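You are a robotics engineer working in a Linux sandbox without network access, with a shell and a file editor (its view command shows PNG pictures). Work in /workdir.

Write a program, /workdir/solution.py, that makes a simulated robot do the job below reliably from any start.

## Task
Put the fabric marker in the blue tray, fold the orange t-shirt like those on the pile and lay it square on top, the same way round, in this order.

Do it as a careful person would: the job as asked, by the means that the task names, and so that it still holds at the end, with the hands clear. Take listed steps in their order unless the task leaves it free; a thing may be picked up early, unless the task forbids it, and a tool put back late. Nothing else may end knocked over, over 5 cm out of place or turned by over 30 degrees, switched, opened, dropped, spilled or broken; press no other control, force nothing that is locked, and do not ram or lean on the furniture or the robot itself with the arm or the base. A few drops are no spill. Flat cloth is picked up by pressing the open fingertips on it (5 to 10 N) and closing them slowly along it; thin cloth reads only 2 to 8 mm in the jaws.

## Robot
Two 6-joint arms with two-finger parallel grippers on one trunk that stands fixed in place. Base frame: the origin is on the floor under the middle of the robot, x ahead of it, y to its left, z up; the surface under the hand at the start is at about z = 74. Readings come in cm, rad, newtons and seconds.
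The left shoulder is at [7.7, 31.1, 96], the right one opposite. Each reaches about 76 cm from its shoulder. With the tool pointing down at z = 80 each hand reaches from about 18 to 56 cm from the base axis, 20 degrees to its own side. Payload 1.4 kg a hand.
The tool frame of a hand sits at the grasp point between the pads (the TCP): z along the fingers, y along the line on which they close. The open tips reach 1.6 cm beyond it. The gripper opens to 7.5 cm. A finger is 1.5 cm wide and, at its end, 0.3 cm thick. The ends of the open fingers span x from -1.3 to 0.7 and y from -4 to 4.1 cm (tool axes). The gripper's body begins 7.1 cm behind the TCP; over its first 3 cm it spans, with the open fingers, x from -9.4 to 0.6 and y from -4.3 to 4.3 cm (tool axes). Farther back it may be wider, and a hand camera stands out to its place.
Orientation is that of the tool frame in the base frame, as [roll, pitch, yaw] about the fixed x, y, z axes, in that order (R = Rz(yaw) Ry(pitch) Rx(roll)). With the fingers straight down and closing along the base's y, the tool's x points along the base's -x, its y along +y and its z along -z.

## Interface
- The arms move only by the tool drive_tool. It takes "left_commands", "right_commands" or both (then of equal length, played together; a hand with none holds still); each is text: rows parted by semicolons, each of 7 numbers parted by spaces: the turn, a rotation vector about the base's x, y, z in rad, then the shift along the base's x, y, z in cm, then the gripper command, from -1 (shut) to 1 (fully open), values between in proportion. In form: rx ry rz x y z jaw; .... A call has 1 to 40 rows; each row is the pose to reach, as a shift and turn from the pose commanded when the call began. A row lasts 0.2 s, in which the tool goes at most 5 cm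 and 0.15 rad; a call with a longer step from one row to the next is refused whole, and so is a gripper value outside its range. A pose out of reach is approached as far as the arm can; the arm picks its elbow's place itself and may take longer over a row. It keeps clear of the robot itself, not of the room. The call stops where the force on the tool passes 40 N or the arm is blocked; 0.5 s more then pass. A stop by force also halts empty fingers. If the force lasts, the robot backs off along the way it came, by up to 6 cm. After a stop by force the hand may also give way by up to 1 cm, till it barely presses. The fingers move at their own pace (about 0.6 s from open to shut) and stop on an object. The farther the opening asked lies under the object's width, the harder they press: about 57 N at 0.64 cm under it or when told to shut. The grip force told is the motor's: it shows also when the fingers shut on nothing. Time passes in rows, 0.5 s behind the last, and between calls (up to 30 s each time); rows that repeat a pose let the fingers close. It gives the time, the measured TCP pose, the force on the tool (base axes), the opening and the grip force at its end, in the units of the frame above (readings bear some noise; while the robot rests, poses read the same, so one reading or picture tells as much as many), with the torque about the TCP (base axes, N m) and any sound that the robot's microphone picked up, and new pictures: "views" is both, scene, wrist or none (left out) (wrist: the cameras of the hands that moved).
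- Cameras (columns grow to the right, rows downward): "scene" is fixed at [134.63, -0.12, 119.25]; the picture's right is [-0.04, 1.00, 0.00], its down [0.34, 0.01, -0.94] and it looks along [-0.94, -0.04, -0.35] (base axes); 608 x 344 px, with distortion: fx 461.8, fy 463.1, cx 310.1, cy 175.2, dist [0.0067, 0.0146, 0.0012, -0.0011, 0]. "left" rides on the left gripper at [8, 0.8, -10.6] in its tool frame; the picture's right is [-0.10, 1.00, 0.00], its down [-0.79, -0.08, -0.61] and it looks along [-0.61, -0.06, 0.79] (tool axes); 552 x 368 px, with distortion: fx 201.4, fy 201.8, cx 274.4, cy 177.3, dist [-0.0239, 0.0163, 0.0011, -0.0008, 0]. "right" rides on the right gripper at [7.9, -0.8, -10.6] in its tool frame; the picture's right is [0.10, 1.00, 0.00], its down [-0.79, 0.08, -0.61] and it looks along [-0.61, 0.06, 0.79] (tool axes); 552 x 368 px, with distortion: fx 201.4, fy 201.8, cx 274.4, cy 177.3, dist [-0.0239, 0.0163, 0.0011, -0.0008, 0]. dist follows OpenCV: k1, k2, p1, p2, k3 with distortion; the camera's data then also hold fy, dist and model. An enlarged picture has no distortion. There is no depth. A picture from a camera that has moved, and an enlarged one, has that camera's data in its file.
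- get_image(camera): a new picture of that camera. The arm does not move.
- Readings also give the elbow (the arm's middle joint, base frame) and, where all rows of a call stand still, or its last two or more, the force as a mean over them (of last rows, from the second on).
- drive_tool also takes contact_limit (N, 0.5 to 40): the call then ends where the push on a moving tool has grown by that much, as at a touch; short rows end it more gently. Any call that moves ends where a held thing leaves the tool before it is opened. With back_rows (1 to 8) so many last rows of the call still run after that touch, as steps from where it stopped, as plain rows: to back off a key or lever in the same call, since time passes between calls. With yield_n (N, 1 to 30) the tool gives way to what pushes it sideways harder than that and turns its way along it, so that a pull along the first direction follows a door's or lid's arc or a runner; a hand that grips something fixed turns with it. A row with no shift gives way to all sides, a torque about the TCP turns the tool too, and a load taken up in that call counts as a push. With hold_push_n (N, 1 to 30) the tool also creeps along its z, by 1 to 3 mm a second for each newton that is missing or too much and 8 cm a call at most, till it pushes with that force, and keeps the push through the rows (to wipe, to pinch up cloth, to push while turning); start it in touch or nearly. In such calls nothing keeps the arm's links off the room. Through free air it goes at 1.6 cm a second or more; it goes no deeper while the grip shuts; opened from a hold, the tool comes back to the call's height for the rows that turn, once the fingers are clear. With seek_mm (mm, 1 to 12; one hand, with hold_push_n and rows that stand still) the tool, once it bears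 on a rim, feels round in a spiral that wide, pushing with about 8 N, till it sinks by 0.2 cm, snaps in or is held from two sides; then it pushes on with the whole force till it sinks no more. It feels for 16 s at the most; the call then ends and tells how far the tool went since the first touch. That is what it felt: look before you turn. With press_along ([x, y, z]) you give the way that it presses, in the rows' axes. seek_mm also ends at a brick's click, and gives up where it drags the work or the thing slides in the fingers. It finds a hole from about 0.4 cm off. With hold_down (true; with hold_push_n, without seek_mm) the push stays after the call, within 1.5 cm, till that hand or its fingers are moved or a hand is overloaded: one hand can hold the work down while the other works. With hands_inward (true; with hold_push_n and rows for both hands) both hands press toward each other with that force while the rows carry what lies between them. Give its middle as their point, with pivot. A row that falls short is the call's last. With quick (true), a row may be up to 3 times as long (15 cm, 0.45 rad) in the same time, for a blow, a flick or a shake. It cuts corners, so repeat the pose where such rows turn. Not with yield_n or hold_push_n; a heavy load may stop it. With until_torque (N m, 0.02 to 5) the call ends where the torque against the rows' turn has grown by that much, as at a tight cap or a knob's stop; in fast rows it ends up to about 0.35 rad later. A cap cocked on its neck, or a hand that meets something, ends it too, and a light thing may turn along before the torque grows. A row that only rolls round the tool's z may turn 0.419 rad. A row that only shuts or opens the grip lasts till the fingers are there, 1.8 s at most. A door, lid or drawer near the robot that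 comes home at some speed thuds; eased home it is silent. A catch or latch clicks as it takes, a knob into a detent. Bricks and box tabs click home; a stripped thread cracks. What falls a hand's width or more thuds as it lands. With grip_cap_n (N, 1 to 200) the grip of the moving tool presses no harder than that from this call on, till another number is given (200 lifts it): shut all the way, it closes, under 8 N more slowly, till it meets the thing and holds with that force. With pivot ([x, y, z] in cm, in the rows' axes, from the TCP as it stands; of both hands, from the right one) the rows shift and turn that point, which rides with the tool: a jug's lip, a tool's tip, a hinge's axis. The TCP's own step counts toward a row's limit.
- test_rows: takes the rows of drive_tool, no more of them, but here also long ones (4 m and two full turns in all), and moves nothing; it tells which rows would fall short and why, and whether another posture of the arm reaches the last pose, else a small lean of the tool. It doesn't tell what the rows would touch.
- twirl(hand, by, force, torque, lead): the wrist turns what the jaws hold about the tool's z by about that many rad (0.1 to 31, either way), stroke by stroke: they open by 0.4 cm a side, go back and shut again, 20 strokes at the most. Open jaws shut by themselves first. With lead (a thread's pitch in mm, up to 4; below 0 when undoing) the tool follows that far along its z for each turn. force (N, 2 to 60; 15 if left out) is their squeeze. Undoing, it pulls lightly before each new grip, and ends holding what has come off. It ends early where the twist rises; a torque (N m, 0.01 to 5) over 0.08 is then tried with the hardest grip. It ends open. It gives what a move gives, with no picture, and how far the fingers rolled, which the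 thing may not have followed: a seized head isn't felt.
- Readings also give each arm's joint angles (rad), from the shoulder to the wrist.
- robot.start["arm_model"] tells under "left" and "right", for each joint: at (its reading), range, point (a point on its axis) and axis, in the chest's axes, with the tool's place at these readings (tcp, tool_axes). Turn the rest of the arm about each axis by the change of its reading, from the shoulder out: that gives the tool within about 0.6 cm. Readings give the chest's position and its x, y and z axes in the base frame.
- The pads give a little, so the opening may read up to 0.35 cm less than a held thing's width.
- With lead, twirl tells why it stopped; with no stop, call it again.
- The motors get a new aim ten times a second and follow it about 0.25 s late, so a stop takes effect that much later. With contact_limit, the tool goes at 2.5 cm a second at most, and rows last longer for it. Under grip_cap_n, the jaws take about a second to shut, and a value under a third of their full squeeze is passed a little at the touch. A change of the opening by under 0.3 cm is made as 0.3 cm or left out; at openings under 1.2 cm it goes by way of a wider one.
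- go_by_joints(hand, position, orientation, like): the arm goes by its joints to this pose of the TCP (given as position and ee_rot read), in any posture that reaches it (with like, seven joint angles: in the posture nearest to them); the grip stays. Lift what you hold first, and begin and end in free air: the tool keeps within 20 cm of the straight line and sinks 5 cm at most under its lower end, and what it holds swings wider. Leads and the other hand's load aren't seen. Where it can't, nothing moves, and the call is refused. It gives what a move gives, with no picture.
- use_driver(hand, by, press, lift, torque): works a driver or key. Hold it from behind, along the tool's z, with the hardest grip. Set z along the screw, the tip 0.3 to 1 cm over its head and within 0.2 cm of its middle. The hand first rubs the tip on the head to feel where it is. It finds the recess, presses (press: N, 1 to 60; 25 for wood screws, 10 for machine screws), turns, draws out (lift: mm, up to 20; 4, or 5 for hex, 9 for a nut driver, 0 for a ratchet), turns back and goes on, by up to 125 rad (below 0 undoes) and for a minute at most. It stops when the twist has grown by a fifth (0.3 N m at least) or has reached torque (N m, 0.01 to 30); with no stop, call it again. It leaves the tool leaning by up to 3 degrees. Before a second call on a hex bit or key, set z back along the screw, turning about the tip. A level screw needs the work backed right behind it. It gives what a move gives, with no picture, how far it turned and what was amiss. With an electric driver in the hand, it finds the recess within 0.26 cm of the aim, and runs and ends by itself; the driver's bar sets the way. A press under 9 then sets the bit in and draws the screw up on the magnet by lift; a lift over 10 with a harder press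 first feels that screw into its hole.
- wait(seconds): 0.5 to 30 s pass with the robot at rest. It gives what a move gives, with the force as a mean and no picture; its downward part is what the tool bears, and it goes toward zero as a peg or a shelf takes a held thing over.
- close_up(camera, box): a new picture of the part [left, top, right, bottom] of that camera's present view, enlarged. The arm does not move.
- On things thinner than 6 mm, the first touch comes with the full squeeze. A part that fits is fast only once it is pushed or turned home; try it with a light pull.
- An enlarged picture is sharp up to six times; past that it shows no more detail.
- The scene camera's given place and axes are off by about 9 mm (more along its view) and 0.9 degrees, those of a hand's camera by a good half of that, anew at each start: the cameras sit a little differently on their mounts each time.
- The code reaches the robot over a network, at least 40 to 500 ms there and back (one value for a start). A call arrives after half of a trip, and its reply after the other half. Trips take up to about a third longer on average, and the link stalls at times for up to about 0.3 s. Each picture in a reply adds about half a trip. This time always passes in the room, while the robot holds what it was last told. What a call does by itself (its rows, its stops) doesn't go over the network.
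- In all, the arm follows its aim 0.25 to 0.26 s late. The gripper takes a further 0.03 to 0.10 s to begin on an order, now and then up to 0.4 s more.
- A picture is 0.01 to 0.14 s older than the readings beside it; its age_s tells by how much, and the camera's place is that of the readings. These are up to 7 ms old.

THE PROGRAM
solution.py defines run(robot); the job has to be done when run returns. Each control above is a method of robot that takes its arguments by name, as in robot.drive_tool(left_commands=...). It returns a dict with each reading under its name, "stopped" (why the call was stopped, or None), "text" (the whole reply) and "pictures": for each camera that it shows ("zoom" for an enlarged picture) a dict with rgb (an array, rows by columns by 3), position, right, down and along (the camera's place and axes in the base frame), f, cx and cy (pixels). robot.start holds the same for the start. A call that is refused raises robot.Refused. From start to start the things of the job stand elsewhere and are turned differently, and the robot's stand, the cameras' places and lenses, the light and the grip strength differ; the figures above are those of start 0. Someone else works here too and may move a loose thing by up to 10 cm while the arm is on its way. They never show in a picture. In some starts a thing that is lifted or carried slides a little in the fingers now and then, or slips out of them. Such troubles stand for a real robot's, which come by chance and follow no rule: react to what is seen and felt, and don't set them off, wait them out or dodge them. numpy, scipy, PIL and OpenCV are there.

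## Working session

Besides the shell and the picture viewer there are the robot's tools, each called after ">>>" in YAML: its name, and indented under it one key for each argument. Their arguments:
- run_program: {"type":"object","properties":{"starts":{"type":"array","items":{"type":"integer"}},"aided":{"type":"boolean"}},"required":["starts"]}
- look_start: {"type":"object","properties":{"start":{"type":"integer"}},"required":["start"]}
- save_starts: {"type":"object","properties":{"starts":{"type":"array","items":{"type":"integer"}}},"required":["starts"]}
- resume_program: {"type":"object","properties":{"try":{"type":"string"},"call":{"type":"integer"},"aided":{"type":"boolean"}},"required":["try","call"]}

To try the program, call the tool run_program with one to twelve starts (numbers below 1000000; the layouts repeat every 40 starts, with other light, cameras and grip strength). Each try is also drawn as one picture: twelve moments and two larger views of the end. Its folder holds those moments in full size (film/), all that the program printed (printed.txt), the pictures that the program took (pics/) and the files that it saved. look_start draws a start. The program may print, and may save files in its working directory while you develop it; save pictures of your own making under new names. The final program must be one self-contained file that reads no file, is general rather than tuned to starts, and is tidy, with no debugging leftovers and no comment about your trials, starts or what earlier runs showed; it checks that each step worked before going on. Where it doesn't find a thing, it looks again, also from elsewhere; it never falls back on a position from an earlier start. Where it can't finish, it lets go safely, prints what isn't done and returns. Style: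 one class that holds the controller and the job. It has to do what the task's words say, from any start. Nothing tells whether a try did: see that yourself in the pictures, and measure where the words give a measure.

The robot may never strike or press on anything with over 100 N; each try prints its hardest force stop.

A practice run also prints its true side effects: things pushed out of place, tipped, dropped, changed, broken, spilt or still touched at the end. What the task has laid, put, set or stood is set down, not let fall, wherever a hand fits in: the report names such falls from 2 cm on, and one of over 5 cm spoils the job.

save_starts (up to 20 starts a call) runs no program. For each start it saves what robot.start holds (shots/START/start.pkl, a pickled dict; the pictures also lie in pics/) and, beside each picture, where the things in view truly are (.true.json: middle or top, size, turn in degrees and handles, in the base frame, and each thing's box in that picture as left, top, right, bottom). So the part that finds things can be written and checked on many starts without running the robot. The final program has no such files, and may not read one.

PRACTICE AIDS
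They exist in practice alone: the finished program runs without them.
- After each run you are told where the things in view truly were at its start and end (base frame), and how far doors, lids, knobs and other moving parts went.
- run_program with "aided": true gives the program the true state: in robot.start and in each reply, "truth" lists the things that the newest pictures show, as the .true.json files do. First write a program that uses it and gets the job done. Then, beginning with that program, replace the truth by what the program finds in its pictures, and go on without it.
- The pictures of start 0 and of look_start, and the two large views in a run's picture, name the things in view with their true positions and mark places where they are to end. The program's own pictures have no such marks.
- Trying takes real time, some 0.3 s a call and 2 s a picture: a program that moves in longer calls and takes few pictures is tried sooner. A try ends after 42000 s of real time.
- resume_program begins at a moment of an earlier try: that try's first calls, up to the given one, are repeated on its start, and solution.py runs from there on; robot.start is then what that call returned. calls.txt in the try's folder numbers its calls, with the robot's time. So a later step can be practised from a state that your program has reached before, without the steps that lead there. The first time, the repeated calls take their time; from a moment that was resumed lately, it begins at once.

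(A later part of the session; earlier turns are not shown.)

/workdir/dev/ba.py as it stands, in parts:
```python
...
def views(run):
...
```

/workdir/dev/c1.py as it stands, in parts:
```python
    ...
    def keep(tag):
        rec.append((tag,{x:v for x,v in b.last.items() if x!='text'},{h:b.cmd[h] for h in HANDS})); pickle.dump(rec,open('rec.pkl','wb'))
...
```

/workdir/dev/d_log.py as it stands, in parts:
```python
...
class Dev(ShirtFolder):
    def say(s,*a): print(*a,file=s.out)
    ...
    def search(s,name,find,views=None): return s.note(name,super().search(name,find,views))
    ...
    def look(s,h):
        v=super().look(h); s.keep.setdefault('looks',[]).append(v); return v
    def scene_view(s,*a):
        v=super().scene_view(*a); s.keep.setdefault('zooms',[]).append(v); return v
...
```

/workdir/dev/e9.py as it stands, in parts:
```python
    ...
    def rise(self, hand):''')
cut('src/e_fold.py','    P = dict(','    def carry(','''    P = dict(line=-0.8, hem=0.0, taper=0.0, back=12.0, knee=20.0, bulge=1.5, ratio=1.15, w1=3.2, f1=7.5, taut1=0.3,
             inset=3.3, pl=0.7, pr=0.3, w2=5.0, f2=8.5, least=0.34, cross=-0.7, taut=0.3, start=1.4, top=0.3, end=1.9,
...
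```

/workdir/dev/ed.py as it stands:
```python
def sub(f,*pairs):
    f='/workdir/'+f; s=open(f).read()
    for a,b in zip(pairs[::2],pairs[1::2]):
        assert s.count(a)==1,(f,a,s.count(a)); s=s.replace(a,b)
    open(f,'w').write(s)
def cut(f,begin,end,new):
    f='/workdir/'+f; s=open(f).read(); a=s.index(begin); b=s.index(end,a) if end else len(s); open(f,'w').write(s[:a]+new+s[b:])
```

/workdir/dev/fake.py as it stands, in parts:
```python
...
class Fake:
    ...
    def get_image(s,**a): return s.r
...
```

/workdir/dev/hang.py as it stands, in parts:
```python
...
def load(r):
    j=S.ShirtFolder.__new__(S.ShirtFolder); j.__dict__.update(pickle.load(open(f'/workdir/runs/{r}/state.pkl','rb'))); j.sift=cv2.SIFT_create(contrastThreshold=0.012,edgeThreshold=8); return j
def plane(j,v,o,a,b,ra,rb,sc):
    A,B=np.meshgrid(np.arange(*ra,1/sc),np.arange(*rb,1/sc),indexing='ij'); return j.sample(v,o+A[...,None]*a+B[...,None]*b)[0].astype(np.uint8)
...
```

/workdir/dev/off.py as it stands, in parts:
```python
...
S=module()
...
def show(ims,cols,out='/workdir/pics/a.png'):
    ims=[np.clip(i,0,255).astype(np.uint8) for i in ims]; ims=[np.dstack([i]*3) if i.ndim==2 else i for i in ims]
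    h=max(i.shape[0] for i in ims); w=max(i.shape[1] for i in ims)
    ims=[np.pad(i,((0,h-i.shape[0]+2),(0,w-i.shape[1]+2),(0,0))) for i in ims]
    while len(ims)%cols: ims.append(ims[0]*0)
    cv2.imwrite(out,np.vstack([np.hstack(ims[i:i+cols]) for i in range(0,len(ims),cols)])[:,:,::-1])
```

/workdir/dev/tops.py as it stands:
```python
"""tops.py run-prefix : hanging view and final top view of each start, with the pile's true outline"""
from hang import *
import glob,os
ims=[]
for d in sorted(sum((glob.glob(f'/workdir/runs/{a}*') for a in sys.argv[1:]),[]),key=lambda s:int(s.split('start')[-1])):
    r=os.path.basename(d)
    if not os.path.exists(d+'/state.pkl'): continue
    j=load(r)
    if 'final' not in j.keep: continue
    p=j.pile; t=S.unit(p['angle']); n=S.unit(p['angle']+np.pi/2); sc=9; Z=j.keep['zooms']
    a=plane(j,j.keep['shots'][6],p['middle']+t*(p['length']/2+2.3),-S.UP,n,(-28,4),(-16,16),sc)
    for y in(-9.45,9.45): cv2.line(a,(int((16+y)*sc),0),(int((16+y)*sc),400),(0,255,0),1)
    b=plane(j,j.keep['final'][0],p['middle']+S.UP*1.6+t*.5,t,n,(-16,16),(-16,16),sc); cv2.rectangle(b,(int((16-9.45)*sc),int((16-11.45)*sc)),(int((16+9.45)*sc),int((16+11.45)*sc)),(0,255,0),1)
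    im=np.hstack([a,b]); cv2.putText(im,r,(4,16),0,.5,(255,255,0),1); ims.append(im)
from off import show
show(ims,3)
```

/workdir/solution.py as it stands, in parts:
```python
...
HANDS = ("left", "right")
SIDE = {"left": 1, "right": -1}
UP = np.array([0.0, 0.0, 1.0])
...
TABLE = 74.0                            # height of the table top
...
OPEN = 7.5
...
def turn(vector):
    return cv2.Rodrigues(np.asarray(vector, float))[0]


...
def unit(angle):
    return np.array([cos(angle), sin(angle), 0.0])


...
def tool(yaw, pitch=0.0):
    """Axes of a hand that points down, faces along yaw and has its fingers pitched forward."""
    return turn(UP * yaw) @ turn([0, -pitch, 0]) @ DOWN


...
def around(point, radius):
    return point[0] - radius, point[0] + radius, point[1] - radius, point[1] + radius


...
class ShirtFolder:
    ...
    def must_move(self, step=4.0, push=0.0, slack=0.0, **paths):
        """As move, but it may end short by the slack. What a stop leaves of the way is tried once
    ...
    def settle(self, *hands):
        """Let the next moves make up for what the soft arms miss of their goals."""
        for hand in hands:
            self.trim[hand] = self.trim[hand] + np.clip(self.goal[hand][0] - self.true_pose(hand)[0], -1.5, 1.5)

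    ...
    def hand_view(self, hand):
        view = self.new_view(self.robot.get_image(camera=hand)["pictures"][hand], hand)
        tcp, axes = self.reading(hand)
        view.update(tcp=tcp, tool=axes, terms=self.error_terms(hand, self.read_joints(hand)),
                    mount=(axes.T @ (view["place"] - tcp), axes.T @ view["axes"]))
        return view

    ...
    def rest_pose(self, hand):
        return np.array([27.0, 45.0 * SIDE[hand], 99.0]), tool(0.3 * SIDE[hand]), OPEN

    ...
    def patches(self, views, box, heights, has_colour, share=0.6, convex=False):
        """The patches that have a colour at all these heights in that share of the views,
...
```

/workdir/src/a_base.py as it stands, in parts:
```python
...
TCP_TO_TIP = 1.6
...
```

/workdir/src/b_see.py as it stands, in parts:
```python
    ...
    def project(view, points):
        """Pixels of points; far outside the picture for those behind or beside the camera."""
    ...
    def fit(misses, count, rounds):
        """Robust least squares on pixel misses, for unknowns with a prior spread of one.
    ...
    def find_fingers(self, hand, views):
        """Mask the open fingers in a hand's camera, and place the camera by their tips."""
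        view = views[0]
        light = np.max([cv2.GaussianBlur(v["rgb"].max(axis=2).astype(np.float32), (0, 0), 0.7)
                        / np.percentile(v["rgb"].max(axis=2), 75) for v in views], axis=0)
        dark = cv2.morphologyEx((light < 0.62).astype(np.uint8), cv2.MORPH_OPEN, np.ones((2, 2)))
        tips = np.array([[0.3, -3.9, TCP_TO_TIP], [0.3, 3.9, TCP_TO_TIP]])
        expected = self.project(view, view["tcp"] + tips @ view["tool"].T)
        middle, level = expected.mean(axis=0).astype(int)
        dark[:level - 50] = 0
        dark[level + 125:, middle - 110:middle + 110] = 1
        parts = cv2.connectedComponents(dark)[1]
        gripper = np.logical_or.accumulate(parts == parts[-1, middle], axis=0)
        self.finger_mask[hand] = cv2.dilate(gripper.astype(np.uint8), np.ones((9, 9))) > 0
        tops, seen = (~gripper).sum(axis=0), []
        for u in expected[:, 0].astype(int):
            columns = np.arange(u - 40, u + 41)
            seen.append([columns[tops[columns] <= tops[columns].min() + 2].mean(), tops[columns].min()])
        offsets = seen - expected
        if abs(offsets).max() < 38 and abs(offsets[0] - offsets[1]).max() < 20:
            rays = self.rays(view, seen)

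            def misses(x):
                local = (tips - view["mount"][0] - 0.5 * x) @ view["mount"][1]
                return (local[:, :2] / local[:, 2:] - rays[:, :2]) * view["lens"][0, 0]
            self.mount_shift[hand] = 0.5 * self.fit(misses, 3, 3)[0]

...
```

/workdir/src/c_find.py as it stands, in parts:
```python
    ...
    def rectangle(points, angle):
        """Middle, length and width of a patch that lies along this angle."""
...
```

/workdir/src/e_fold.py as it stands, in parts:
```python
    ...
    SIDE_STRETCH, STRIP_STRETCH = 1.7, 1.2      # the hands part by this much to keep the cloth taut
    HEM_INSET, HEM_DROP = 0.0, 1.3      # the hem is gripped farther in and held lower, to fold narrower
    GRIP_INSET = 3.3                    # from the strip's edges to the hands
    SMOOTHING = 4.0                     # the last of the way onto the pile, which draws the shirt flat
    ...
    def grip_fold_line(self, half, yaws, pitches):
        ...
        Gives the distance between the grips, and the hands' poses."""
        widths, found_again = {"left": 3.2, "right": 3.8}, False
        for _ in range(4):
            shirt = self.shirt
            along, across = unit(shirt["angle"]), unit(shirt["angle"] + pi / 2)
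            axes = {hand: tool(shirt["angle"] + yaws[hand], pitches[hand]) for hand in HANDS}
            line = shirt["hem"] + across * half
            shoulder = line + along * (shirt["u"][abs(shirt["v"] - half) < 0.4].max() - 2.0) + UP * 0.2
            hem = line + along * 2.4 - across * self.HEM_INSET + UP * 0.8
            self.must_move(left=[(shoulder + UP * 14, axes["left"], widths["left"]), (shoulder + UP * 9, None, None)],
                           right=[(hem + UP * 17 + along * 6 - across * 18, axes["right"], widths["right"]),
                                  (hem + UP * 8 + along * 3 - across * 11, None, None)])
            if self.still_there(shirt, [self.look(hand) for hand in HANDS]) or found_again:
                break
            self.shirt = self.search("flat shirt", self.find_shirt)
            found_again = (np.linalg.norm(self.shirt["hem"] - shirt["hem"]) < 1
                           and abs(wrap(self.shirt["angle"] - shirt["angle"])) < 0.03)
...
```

View /workdir/pics/a.png

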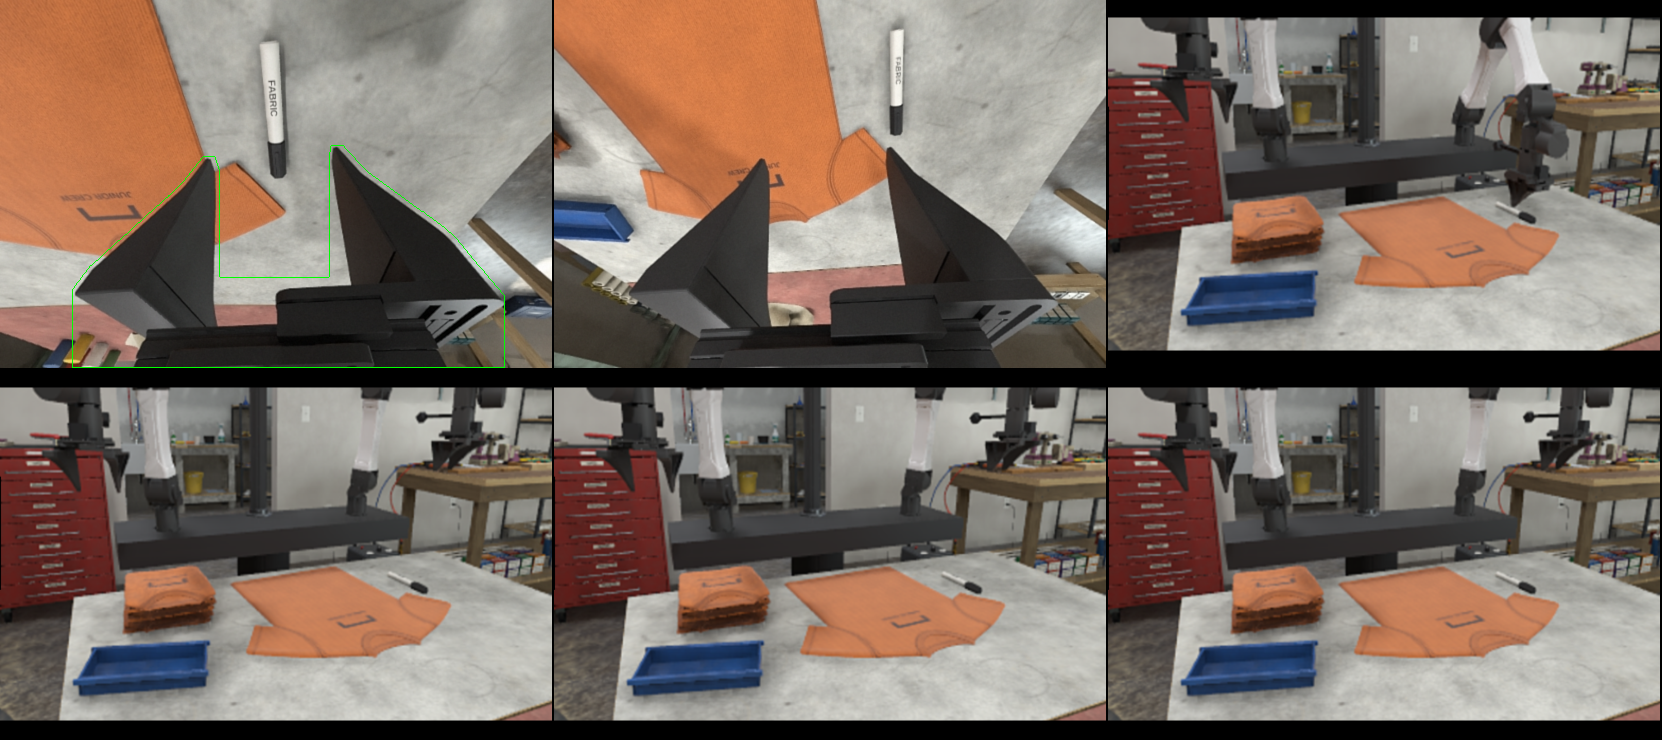

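```bash
cd /workdir/dev; export OMP_NUM_THREADS=1 OPENBLAS_NUM_THREADS=1; cat > tips.py <<'EOF'
from judge import *
from hang import load
import re
rows=[]
def offs(j,h,views):
    j.find_fingers(h,views); view=views[0]; g=S.ndimage.binary_erosion(j.finger_mask[h],np.ones((9,9)),border_value=1)
    tips=np.array([[0.3,-3.9,1.6],[0.3,3.9,1.6]]); e=j.project(view,view['tcp']+tips@view['tool'].T); tops=(~g).sum(0); seen=[]
    for u in e[:,0].astype(int):
        c=np.arange(u-55,u+56); seen.append([c[tops[c]<=tops[c].min()+2].mean(),tops[c].min()])
    return (seen-e).ravel()
for d in sorted(glob.glob('/workdir/runs/02[1269]*')):
    if not os.path.exists(d+'/state.pkl'): continue
    j=load(os.path.basename(d)); V=j.keep.get('survey')
    if not V: continue
    for h in S.HANDS:
        W=[dict(v,place=v['tcp']+v['tool']@v['mount'][0],axes=v['tool']@v['mount'][1]) for v in V if v['camera']==h]; old=j.mount_shift[h].copy()
        o=offs(j,h,W); rows.append((os.path.basename(d),h,o,old,W[0]['mount'][0],W[0]['lens'][0,0]))
O=np.array([r[2] for r in rows]); print(len(O),'mean',O.mean(0),'sd',O.std(0),'max',abs(O).max(0))
for r in rows:
    if abs(r[2]).max()>24 or not r[3].any(): print(r)
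EOF
python3 tips.py; sed -n '/def find_fingers/,/def adjust/p' ../src/b_see.py | tail -16
```

```text
96 mean [-1.79 -1.12  2.64 -1.3 ] sd [5.22 4.26 4.83 4.32] max [17.   11.28 14.35 10.17]
('029_start101', 'left', array([-12.82,  -1.27,   8.16,  -3.31]), array([0., 0., 0.]), array([  7.94,   0.79, -10.72]), np.float64(201.4))
        gripper = np.logical_or.accumulate(parts == parts[-1, middle], axis=0)
        self.finger_mask[hand] = cv2.dilate(gripper.astype(np.uint8), np.ones((9, 9))) > 0
        tops, seen = (~gripper).sum(axis=0), []
        for u in expected[:, 0].astype(int):
            columns = np.arange(u - 40, u + 41)
            seen.append([columns[tops[columns] <= tops[columns].min() + 2].mean(), tops[columns].min()])
        offsets = seen - expected
        if abs(offsets).max() < 38 and abs(offsets[0] - offsets[1]).max() < 20:
            rays = self.rays(view, seen)

            def misses(x):
                local = (tips - view["mount"][0] - 0.5 * x) @ view["mount"][1]
                return (local[:, :2] / local[:, 2:] - rays[:, :2]) * view["lens"][0, 0]
            self.mount_shift[hand] = 0.5 * self.fit(misses, 3, 3)[0]

    def adjust(self, views, misses, rounds):
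```

```bash
cd /workdir/dev; export OMP_NUM_THREADS=1 OPENBLAS_NUM_THREADS=1; grep -h "^press" ../runs/029_start92/out.txt ../runs/029_start93/out.txt| cut -c1-150; cat >> tips.py <<'EOF'
D=O[:,2]-O[:,0]; print('diff',D.mean(),D.std(),np.sort(D)[[0,1,2,-3,-2,-1]],'vdiff',(O[:,3]-O[:,1]).std())
Z=[]
for r,h,o,ms,_,_ in rows:
    if r[:3] not in('026','029'): continue
    L=[l for l in open(f'/workdir/runs/{r}/out.txt') if l.startswith('press') and '| l' in l and '| r' in l]
    if len(L)<2: continue
    z=[float(re.search(r'\| %s \[([^\]]*)\]'%h[0],l)[1].split()[2]) for l in (L[0],L[-1])]
    Z.append([h=='left',o[2]-o[0],(o[1]+o[3])/2,*z,*ms])
Z=np.array(Z)
for h in(1,0):
    y=Z[Z[:,0]==h]
    for c in(3,4):
        A=np.c_[np.ones(len(y)),y[:,1:3]]; k=np.linalg.lstsq(A,y[:,c],rcond=None)[0]; print('left' if h else 'right',c,len(y),'sd %.2f'%y[:,c].std(),'fit',k.round(3).tolist(),'rest %.2f'%(y[:,c]-A@k).std())
    print('shift mean',y[:,5:].mean(0),'sd',y[:,5:].std(0))
EOF
python3 tips.py
```

```text
press:1145 t=116.8 real=784 | l [58.6 10.1 74.1] d[-0.2 0. 0. ] a1 w0.37 Fz12 | r [19.8 7. 74.4] d[-0.3 -0.2 -0.2] a1 w0.37 Fz10
press:1145 t=161.7 real=1727 | l [39.4 6.4 74.4] d[-0.3 0.2 -0.1] a0 w0.54 Fz11 | r [46.7 -1. 74.4] d[ 0.1 0. -0.2] a1 w0.82 Fz9
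press:1145 t=102.0 real=755 | l [59.3 9.7 74.3] d[ 0.1 -0. 0.3] a0 w0.37 Fz10 | r [20.1 6.7 74.6] d[-0.2 -0.3 -0. ] a0 w0.33 Fz10
press:1145 t=144.6 real=1754 | l [39.5 6.4 74.6] d[-0.1 0. 0.1] a1 w0.59 Fz12 | r [46.8 -1.3 74.4] d[-0.2 -0.1 -0.1] a2 w0.78 Fz7
96 mean [-1.79 -1.12  2.64 -1.3 ] sd [5.22 4.26 4.83 4.32] max [17.   11.28 14.35 10.17]
('029_start101', 'left', array([-12.82,  -1.27,   8.16,  -3.31]), array([0., 0., 0.]), array([  7.94,   0.79, -10.72]), np.float64(201.4))
diff 4.4294740013976375 5.052973447789153 [-5.89 -5.79 -4.99 15.16 19.81 20.98] vdiff 1.0484189802799155
left 3 23 sd 0.16 fit [74.302, -0.025, -0.011] rest 0.11
left 4 23 sd 0.14 fit [74.557, -0.017, -0.012] rest 0.11
shift mean [-0.29 -0.06  0.37] sd [0.39 0.28 0.38]
right 3 23 sd 0.23 fit [74.831, -0.036, -0.013] rest 0.16
right 4 23 sd 0.19 fit [74.682, -0.031, -0.01] rest 0.12
shift mean [-0.16  0.01  0.19] sd [0.34 0.26 0.38]
```

```bash
cd /workdir/dev; export OMP_NUM_THREADS=1 OPENBLAS_NUM_THREADS=1; python3 - <<'EOF'
from ed import *
sub('src/b_see.py','''np.array([[0.3, -3.9, TCP_TO_TIP], [0.3, 3.9, TCP_TO_TIP]])''','''np.array([[0.3, -3.95, TCP_TO_TIP], [0.3, 3.95, TCP_TO_TIP]])''',
'''abs(offsets[0] - offsets[1]).max() < 20:''','''(abs(offsets[0] - offsets[1]) < (36, 12)).all():''',
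'''- 0.5 * x) @ view["mount"][1]''','''- 1.2 * x) @ view["mount"][1]''','''= 0.5 * self.fit(misses, 3, 3)[0]''','''= 1.2 * self.fit(misses, 3, 3)[0]''')
EOF
cat >> tips.py <<'EOF'
EOF
python3 - <<'EOF'
exec(open('tips.py').read().split("O=np.array")[0].replace("rows.append((os.path.basename(d),h,o,old,","rows.append((os.path.basename(d),h,j.mount_shift[h],old,"))
N=np.array([r[2] for r in rows]); P=np.array([r[3] for r in rows]); print('new',N.mean(0),N.std(0),'old',P.mean(0),P.std(0),[r[2] for r in rows if '101' in r[0][-3:]])
EOF
python3 tops.py 029
```

```text
new [-0.25 -0.04  0.25] [0.44 0.3  0.49] old [-0.27 -0.04  0.29] [0.37 0.29 0.37] [array([-1.25,  0.03,  1.73]), array([ 0.4 ,  0.23, -0.76])]
```

View /workdir/pics/a.png

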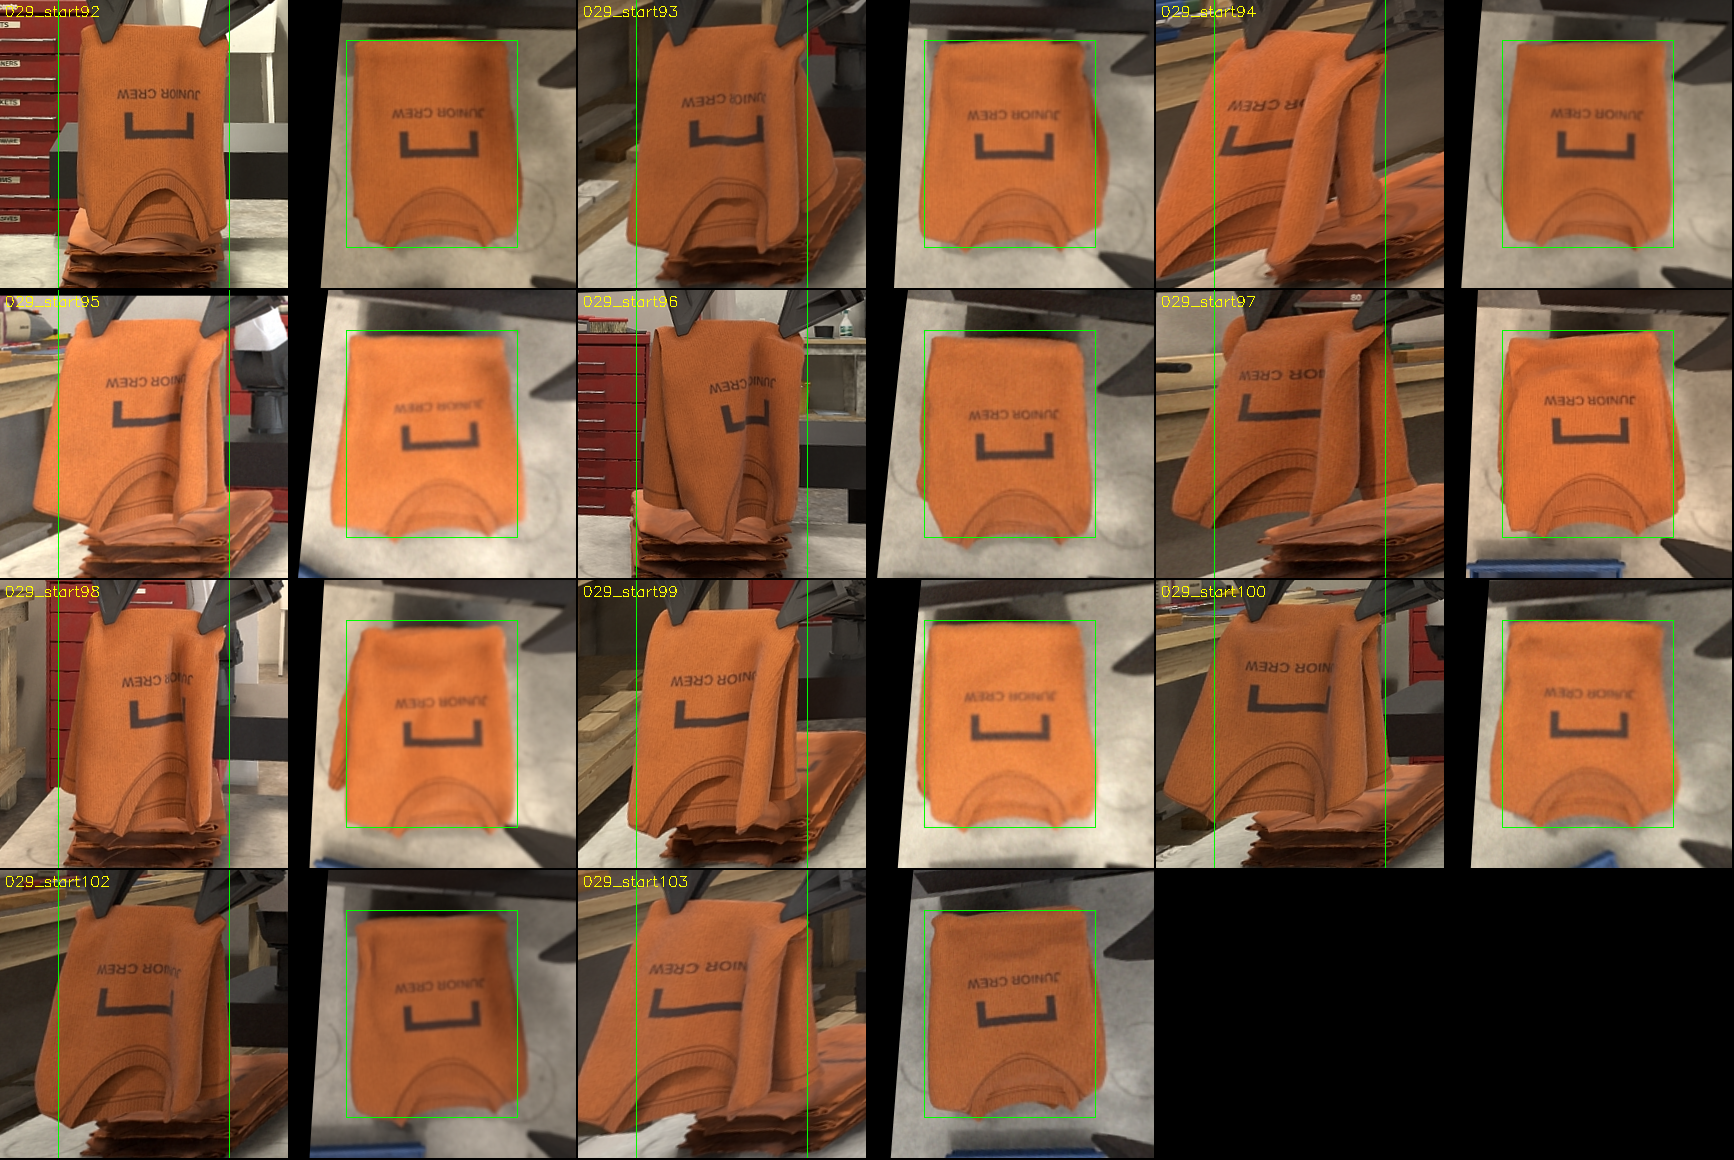

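```bash
cd /workdir/dev; python3 - <<'EOF'
from ed import *
sub('src/e_fold.py',
'''    HEM_INSET, HEM_DROP = 0.0, 1.3      # the hem is gripped farther in and held lower, to fold narrower
''','''    HEM_DROP = 1.6                      # the hem is held lower by the cloth gathered in its grip
''',''' - across * self.HEM_INSET''','')
EOF
cat > d_tuck.py <<'EOF'

def profile(j,views):
    p=j.pile; pts=j.patches(views[:2],around(p['middle'],20),[p['middle'][2]+0.8],is_orange,0.85)[0]; l=(pts-p['middle'])@turn(UP*p['angle'])
    us=np.arange(-9,11,1.); return us,{s:np.array([(s*l[abs(l[:,0]-u)<.6,1]).max() for u in us]) for s in(1,-1)}
def tuck(j,side,u,ext,goal,width,z):
    p=j.pile; t,out=unit(p['angle']),unit(p['angle']+pi/2)*side; axes=tool(p['angle']+side*pi/2); o=p['middle']+t*u
    j.must_move(right=[(np.r_[j.goal['right'][0][:2],96],None,None),(o+out*(ext+2.2)+UP*10,axes,width),(o+out*(ext+2.2)+UP*5,None,None)]); j.settle('right')
    j.must_move(1.5,right=[(o+out*(ext+2.2)+UP*(z-.8),None,None)]); j.settle('right')
    j.must_move(0.6,right=[(o+out*10.3+UP*(z-.6),None,None),(o+out*(goal+.7)+UP*z,None,None),(None,None,None)])
    j.keep.setdefault('mid',[]).append(j.hand_view('right'))
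    j.must_move(1.2,right=[(o+out*11.5+UP*z,None,None),(o+out*12+UP*8,None,None)])
def again(j):
    middle, angle = j.pile["middle"], j.pile["angle"]; views=[]
    j.must_move(right=[(np.r_[j.goal['right'][0][:2],98],None,OPEN)])
    for ahead, aside, height, yaw, pitch in ((0, 3, 103, 1.45, -0.22), (-1, 2, 101, -1.3, -0.3)):
        tip = np.r_[middle[:2], height] + unit(angle) * ahead + unit(angle + pi / 2) * aside
        j.must_move(right=[(tip, tool(angle + yaw, pitch), OPEN)]); views.append(j.look("right"))
    j.must_move(right=[((27, -45, 103), tool(-0.3), OPEN)])
    return views+[j.scene_view(around(middle, 16), (TABLE, middle[2] + 5))]
def run(robot):
    import glob
    tr=[t for t in robot.get_image(camera='scene')['truth'] if t['name']=='orange t-shirt'][0]
    def gap(f):
        k=pickle.load(open(f,'rb'))['keep']
        return abs(np.array([t for t in k['truth final'] if t['name']=='orange t-shirt'][0]['own_corners'])-tr['own_corners']).sum()
    f=min([f'/workdir/runs/029_start{k}/state.pkl' for k in (93,95,98,99)],key=gap)
    j=Dev(robot); j.__dict__.update(pickle.load(open(f,'rb'))); j.out=open('out.txt','w',buffering=1); j.t0=time.time()
    j.map_views=[v for v in j.keep['survey'] if v.get('specks')]; robot.start['pictures']=pickle.load(open('/workdir/shots/%s/start.pkl'%f.split('start')[1].split('/')[0],'rb'))['pictures']
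    V=j.keep['final']; j.keep={'rounds':[V]}
    try:
        for r in range(3):
            us,e=profile(j,V); j.say('L',e[1].round(1)); j.say('R',e[-1].round(1))
            T=[t for t in robot.get_image(camera='scene')['truth'] if t['name']=='orange t-shirt'][0]; print(r,'max %.1f %.1f'%(e[1].max(),e[-1].max()),T['own_corners'][:2],T['corners'],T['top_z'])
            if r==2: break
            side=max(e,key=lambda s:e[s].max()); w=np.maximum(e[side]-e[side].max()+.6,0)
            tuck(j,side,(us*w).sum()/w.sum(),e[side].max(),*[(8.5,3.5,.5),(7.7,3.5,.7)][r]); V=again(j); j.keep['rounds'].append(V)
    except Exception: print(traceback.format_exc()[-900:])
    pickle.dump({a:b for a,b in j.__dict__.items() if a not in('robot','sift','out','last','map_views')},open('state.pkl','wb'))
EOF
(cat ../src/*.py d_log.py d_tuck.py) > ../solution.py; python3 -c "import ast;ast.parse(open('../solution.py').read())"; tail -3 ../runs/029_start98/calls.txt; tail -3 ../runs/029_start93/calls.txt;  tail -2 ../runs/029_start95/calls.txt
```

```text
86 186.5 s drive_tool
87 186.6 s close_up
88 186.8 s get_image
86 179.9 s drive_tool
87 180.0 s close_up
88 180.2 s get_image
89 214.6 s close_up
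90 215.2 s get_image
```

>>> save_starts:
  starts: [93,95,98,99]

```text
shots/93: start.pkl, pics/000_scene.true.json, pics/000_right.true.json, pics/000_left.true.json
shots/95: start.pkl, pics/000_scene.true.json, pics/000_right.true.json, pics/000_left.true.json
shots/98: start.pkl, pics/000_scene.true.json, pics/000_right.true.json, pics/000_left.true.json
shots/99: start.pkl, pics/000_scene.true.json, pics/000_right.true.json, pics/000_left.true.json
```

>>> resume_program:
  try: "029_start98"
  call: 88
  aided: true

```text
start 98: the program ran to its end; ended at 246 s after 28 calls; force stops 0; side effects: none; picture: runs/032_start98/film.png
truly, at the start (base frame, cm): fabric marker middle [39.5, 29.2, 74.8], turned -51.0 degrees; blue tray top [56.6, -39.5, 74.4], turned -100.0 degrees; orange t-shirt middle [42.8, 1.0, 74.2], its own corners (two of the hem, then the upper outer ends) [[18.5, 16.0, 74.2], [20.9, -17.2, 74.2], [56.0, -23.3, 74.3], [52.5, 27.0, 74.3]], the middle of its top edge [63.1, 2.5, 74.2], 100% lying open; folded orange t-shirt middle [31.7, -35.9, 79.2], turned -85.0 degrees; folded orange t-shirt middle [31.7, -35.4, 77.1], turned -83.0 degrees; folded orange t-shirt middle [32.4, -36.1, 75.0], turned -86.0 degrees; blue tray middle [56.6, -39.5, 75.5], turned -100.0 degrees
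truly, at the end (base frame, cm): fabric marker middle [56.0, -40.2, 75.2], turned -100.0 degrees; blue tray top [57.0, -39.7, 74.4], turned -100.0 degrees; orange t-shirt middle [31.4, -35.9, 81.6], its own corners (two of the hem, then the upper outer ends) [[36.3, -33.3, 80.6], [40.5, -44.2, 80.9], [37.2, -31.8, 80.8], [37.3, -42.0, 82.3]], the middle of its top edge [42.7, -32.0, 80.1], 28% lying open; folded orange t-shirt middle [31.5, -35.1, 79.2], turned -79.0 degrees; folded orange t-shirt middle [31.7, -35.4, 77.1], turned -83.0 degrees; folded orange t-shirt middle [32.4, -36.1, 75.0], turned -86.0 degrees; blue tray middle [57.0, -39.7, 75.5], turned -100.0 degrees
0 max 8.9 11.5 [[36.6, -34.2, 80.6], [40.1, -46.4, 80.9]] [[41.5, -25.9, 80.3], [20.5, -30.0, 82.0], [22.5, -44.9, 80.7], [43.5, -44.5, 81.0]] 83.7
1 max 9.4 10.9 [[36.5, -33.9, 80.6], [40.1, -45.3, 80.9]] [[41.3, -25.5, 80.3], [20.4, -30.1, 82.0], [22.7, -45.0, 80.7], [43.7, -43.9, 81.0]] 83.7
2 max 10.2 9.9 [[36.3, -33.3, 80.6], [40.5, -44.2, 80.9]] [[40.7, -24.6, 80.3], [20.0, -30.2, 82.0], [23.0, -45.0, 80.7], [43.9, -43.0, 81.0]] 83.7
```

```bash
cd /workdir/dev; cut -c1-120 ../runs/032_start98/out.txt | grep -v sight | head -16; cat > tv.py <<'EOF'
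from hang import *
from off import show
ims=[]
for r in sys.argv[1:]:
  j=load(r); p=j.pile; t=S.unit(p['angle']); n=S.unit(p['angle']+np.pi/2); sc=9
  for i,F in enumerate(j.keep['rounds']):
    im=plane(j,F[0],p['middle']+S.UP*1.6+t*.5,t,n,(-16,16),(-14,14),sc); cv2.rectangle(im,(int((14-9.45)*sc),int((16-11.45)*sc)),(int((14+9.45)*sc),int((16+11.45)*sc)),(0,255,0),1)
    z=F[2]['rgb']; z=cv2.resize(z,(int(z.shape[1]*288/z.shape[0]),288),interpolation=cv2.INTER_AREA); m=z.shape[1]//2; z=np.pad(z,((0,0),(170,170),(0,0)))[:,m:m+340]
    ims.append(np.hstack([im,z]))
  ims+=[cv2.resize(v['rgb'],(592,395))[:288] for v in j.keep.get('mid',[])]
show(ims,3)
EOF
python3 tv.py 032_start98
```

```text
L [8.1 8.3 8.3 8.2 8.3 8.4 8.6 8.7 8.7 8.6 8.7 8.6 8.8 8.7 8.8 8.9 8.9 8.8 8.9 8.9]
R [ 8.2  8.5  8.9  9.3  9.4  9.7 10.1 10.4 10.5 10.5 10.7 11.  11.1 11.2 11.3 11.4 11.5 11.5  9.7  9.8]
tuck:1464 t=191.5 real=11 | r [ 37.2 -49. 84.4] d[-0.2 0.1 -0.2] a0 w3.51 Fz-0
tuck:1465 t=192.9 real=15 | r [ 37.5 -49.2 79.4] d[ 0.1 -0.1 0.1] a0 w3.51 Fz1
tuck:1466 t=195.6 real=103 | r [ 37. -44.5 80. ] d[-0. 0.1 -0.1] a0 w3.51 Fz0
tuck:1468 t=198.2 real=173 | r [ 37.5 -47.4 87.5] d[ 0.2 -0. -0.1] a0 w3.51 Fz-1
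again:1471 t=200.1 real=179 | r [ 37.6 -47.4 98.1] d[ 0.3 -0. 0.1] a0 w7.37 Fz-1
again:1474 t=206.3 real=197 | r [ 29.7 -33.1 102.9] d[-0.3 -0.1 -0.1] a5 w7.37 Fz0
again:1474 t=212.7 real=216 | r [ 29. -34. 100.9] d[-0.1 0.1 -0.1] a10 w7.37 Fz0
again:1475 t=216.3 real=230 | r [ 27.2 -45.1 103. ] d[ 0.2 -0.1 0. ] a6 w7.37 Fz-1
L [8.1 8.1 8.2 8.3 8.5 8.6 8.8 8.8 8.9 8.8 9.  9.1 9.2 9.2 9.3 9.4 9.4 9.3 9.2 9.3]
R [ 8.2  8.3  8.9  9.3  9.4  9.5  9.8 10.2 10.2 10.3  9.9 10.3 10.4 10.5 10.8 10.9 10.9 10.5  9.2  9.3]
tuck:1464 t=220.8 real=245 | r [ 37.4 -48.5 84.7] d[-0.1 0. 0.1] a0 w3.48 Fz2
tuck:1465 t=222.2 real=249 | r [ 37.4 -48.5 79.4] d[-0.1 0. -0.1] a0 w3.48 Fz-0
tuck:1466 t=224.9 real=308 | r [ 37.3 -43.8 80.1] d[ 0.3 0. -0.2] a0 w3.48 Fz-1
tuck:1468 t=227.8 real=350 | r [ 37.7 -47.5 87.5] d[ 0.3 -0.1 -0.1] a0 w3.48 Fz-1
```

View /workdir/pics/a.png

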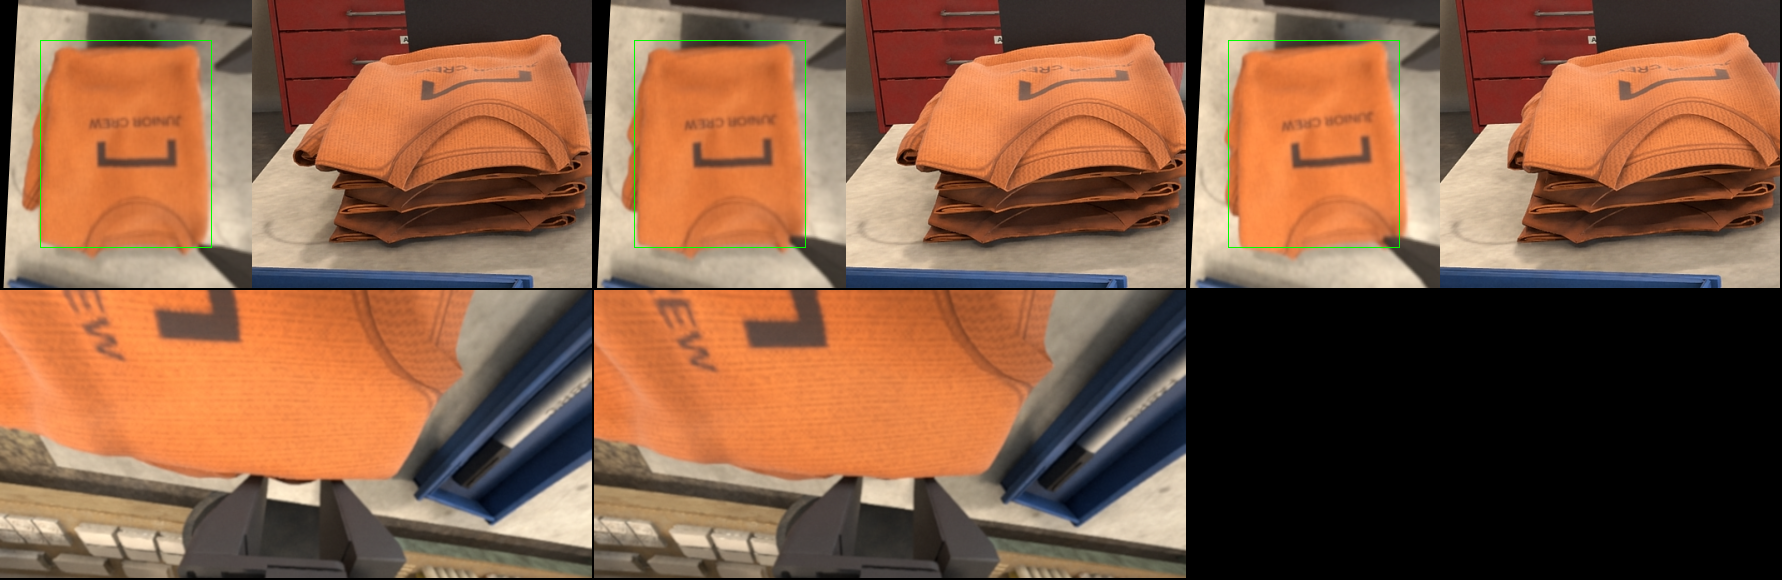

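```bash
cd /workdir/dev; python3 - <<'EOF'
from ed import *
sub('dev/d_tuck.py',"j.must_move(0.6,right=[(o+out*10.3+UP*(z-.6),None,None),","j.must_move(0.6,right=[(o+out*10.9+UP*(z-.2),None,None),","UP*(z-.8)","UP*(z-.4)","[(8.5,3.5,.5),(7.7,3.5,.7)]","[(7.3,3.0,1.0),(6.0,3.0,1.0)]",
"j.pile; t,out","j.pile; print(p['middle']); t,out")
EOF
(cat ../src/*.py d_log.py d_tuck.py) > ../solution.py
```

```text
(no output)
```

>>> resume_program:
  try: "029_start98"
  call: 88
  aided: true

```text
start 98: the program ran to its end; ended at 244 s after 28 calls; force stops 0; side effects: none; picture: runs/033_start98/film.png
truly, at the start (base frame, cm): fabric marker middle [39.5, 29.2, 74.8], turned -51.0 degrees; blue tray top [56.6, -39.5, 74.4], turned -100.0 degrees; orange t-shirt middle [42.8, 1.0, 74.2], its own corners (two of the hem, then the upper outer ends) [[18.5, 16.0, 74.2], [20.9, -17.2, 74.2], [56.0, -23.3, 74.3], [52.5, 27.0, 74.3]], the middle of its top edge [63.1, 2.5, 74.2], 100% lying open; folded orange t-shirt middle [31.7, -35.9, 79.2], turned -85.0 degrees; folded orange t-shirt middle [31.7, -35.4, 77.1], turned -83.0 degrees; folded orange t-shirt middle [32.4, -36.1, 75.0], turned -86.0 degrees; blue tray middle [56.6, -39.5, 75.5], turned -100.0 degrees
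truly, at the end (base frame, cm): fabric marker middle [56.0, -40.2, 75.2], turned -100.0 degrees; blue tray top [57.0, -39.7, 74.4], turned -100.0 degrees; orange t-shirt middle [31.2, -37.4, 81.6], its own corners (two of the hem, then the upper outer ends) [[36.8, -36.6, 80.6], [36.6, -48.8, 81.3], [38.1, -35.4, 80.8], [34.7, -45.1, 82.3]], the middle of its top edge [43.3, -37.5, 80.0], 28% lying open; folded orange t-shirt middle [31.4, -37.0, 79.2], turned -101.0 degrees; folded orange t-shirt middle [31.7, -35.4, 77.1], turned -84.0 degrees; folded orange t-shirt middle [32.4, -36.1, 75.0], turned -86.0 degrees; blue tray middle [57.0, -39.7, 75.5], turned -100.0 degrees
0 max 8.9 11.5 [[36.6, -34.2, 80.6], [40.1, -46.4, 80.9]] [[41.5, -25.9, 80.3], [20.5, -30.0, 82.0], [22.5, -44.9, 80.7], [43.5, -44.5, 81.0]] 83.7
[ 30.25 -36.01  79.6 ]
1 max 10.8 9.5 [[35.9, -32.7, 80.6], [40.0, -44.2, 81.2]] [[40.1, -24.0, 80.2], [19.5, -29.9, 82.0], [22.8, -44.6, 80.7], [43.6, -42.3, 81.0]] 83.7
[ 30.25 -36.01  79.6 ]
2 max 9.3 13.7 [[36.8, -36.6, 80.6], [36.6, -48.8, 81.3]] [[22.5, -28.1, 82.0], [20.3, -43.0, 80.7], [40.6, -48.3, 80.9], [43.8, -30.0, 80.2]] 83.7
```

```bash
cd /workdir/dev; r=$(ls ../runs | tail -1); grep -E "^(L|R|tuck:1466)" ../runs/$r/out.txt | cut -c1-120; python3 tv.py $r
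```

```text
L [8.1 8.3 8.3 8.2 8.3 8.4 8.6 8.7 8.7 8.6 8.7 8.6 8.8 8.7 8.8 8.9 8.9 8.8 8.9 8.9]
R [ 8.2  8.5  8.9  9.3  9.4  9.7 10.1 10.4 10.5 10.5 10.7 11.  11.1 11.2 11.3 11.4 11.5 11.5  9.7  9.8]
tuck:1466 t=195.5 real=54 | r [ 37.2 -43.4 80.6] d[ 0.3 -0. 0. ] a0 w3.00 Fz0
L [ 8.6  8.6  8.9  9.1  9.2  9.4  9.5  9.5  9.7  9.8  9.9 10.1 10.2 10.4 10.5 10.7 10.7 10.8 10.7 10.6]
R [7.7 7.8 8.1 8.5 8.6 8.7 8.8 9.1 9.3 9.3 9.2 9.  9.1 8.9 9.1 9.4 9.5 9.5 7.7 7.8]
tuck:1466 t=226.6 real=219 | r [ 37. -28.5 80.5] d[ 0.1 0.2 -0.1] a1 w2.97 Fz-1
L [8.1 9.  9.3 9.2 8.8 8.5 8.4 8.3 8.2 8.1 8.2 8.1 8.3 8.3 8.3 8.4 8.4 8.  6.5 5.6]
R [ 8.   8.3  8.9  9.8 10.4 10.7 10.8 11.4 11.5 11.9 12.5 13.3 13.7 13.7 12.4 12.7 13.  13.1 12.6 11. ]
```

View /workdir/pics/a.png

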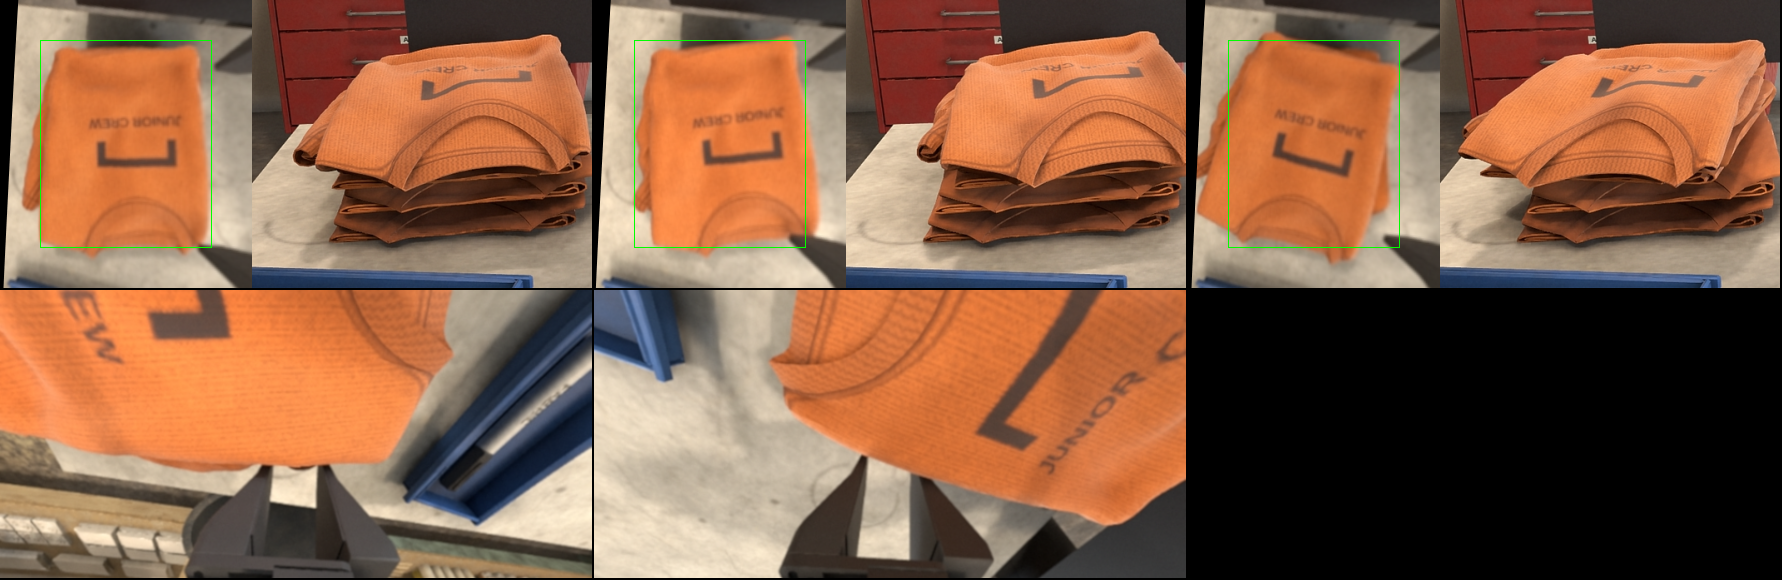

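```bash
cd /workdir/dev; python3 - <<'EOF'
from ed import *
cut('dev/d_tuck.py','def tuck(','def again(','''def tuck(j,u,goal,width,z):
    p=j.pile; t,n=unit(p['angle']),unit(p['angle']+pi/2); o=p['middle']+t*u
    A={'left':tool(p['angle']-pi/2,.6),'right':tool(p['angle']+pi/2,.3)}
    def go(step,*pts): j.must_move(step,**{h:[(o+n*SIDE[h]*v+UP*zz,A[h],width) for v,zz in pts] for h in HANDS})
    j.must_move(left=[((35,0,98),tool(-1.,.3),None)],right=[((32,-46,98),tool(.6,.1),None)])
    go(4,(15,12),(13.5,5)); j.settle(*HANDS); go(1.5,(13,z-.3)); j.settle(*HANDS)
    go(.7,(10.6,z-.2),(goal,z),(goal,z)); j.keep.setdefault('mid',[]).append(j.scene_view(around(p['middle'],16),(TABLE,86)))
    go(1.5,(12,z),(14,9)); j.must_move(left=[((30,0,100),tool(-1.,.3),OPEN),j.rest_pose('left')])
''')
sub('dev/d_tuck.py',"tuck(j,side,(us*w).sum()/w.sum(),e[side].max(),*[(7.3,3.0,1.0),(6.0,3.0,1.0)][r])","tuck(j,6.5,*[(7.6,3.0,1.0),(6.2,3.0,1.0)][r])")
EOF
(cat ../src/*.py d_log.py d_tuck.py) > ../solution.py
```

```text
(no output)
```

>>> resume_program:
  try: "029_start98"
  call: 88
  aided: true

```text
start 98: the program ran to its end; ended at 257 s after 32 calls; force stops 0; side effects: none; picture: runs/034_start98/film.png
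truly, at the start (base frame, cm): fabric marker middle [39.5, 29.2, 74.8], turned -51.0 degrees; blue tray top [56.6, -39.5, 74.4], turned -100.0 degrees; orange t-shirt middle [42.8, 1.0, 74.2], its own corners (two of the hem, then the upper outer ends) [[18.5, 16.0, 74.2], [20.9, -17.2, 74.2], [56.0, -23.3, 74.3], [52.5, 27.0, 74.3]], the middle of its top edge [63.1, 2.5, 74.2], 100% lying open; folded orange t-shirt middle [31.7, -35.9, 79.2], turned -85.0 degrees; folded orange t-shirt middle [31.7, -35.4, 77.1], turned -83.0 degrees; folded orange t-shirt middle [32.4, -36.1, 75.0], turned -86.0 degrees; blue tray middle [56.6, -39.5, 75.5], turned -100.0 degrees
truly, at the end (base frame, cm): fabric marker middle [56.0, -40.2, 75.2], turned -100.0 degrees; blue tray top [57.0, -39.7, 74.4], turned -100.0 degrees; orange t-shirt middle [31.8, -34.9, 81.8], its own corners (two of the hem, then the upper outer ends) [[36.6, -32.9, 80.9], [40.8, -40.6, 82.1], [37.5, -31.5, 81.3], [38.0, -38.5, 82.8]], the middle of its top edge [43.3, -31.0, 82.5], 25% lying open; folded orange t-shirt middle [31.6, -34.0, 79.2], turned -74.0 degrees; folded orange t-shirt middle [31.8, -34.6, 77.1], turned -79.0 degrees; folded orange t-shirt middle [32.5, -35.1, 75.0], turned -83.0 degrees; blue tray middle [57.0, -39.7, 75.5], turned -100.0 degrees
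0 max 8.9 11.5 [[36.6, -34.2, 80.6], [40.1, -46.4, 80.9]] [[41.5, -25.9, 80.3], [20.5, -30.0, 82.0], [22.5, -44.9, 80.7], [43.5, -44.5, 81.0]] 83.7
1 max 8.6 10.4 [[36.7, -34.4, 80.7], [39.7, -43.7, 82.1]] [[42.1, -26.7, 80.8], [20.5, -30.2, 82.0], [22.8, -45.3, 80.7], [43.0, -43.6, 81.2]] 84.1
2 max 11.8 8.5 [[36.6, -32.9, 80.9], [40.8, -40.6, 82.1]] [[40.8, -25.1, 80.6], [20.3, -29.7, 82.1], [24.6, -44.8, 80.8], [44.2, -39.3, 81.3]] 84.6
```

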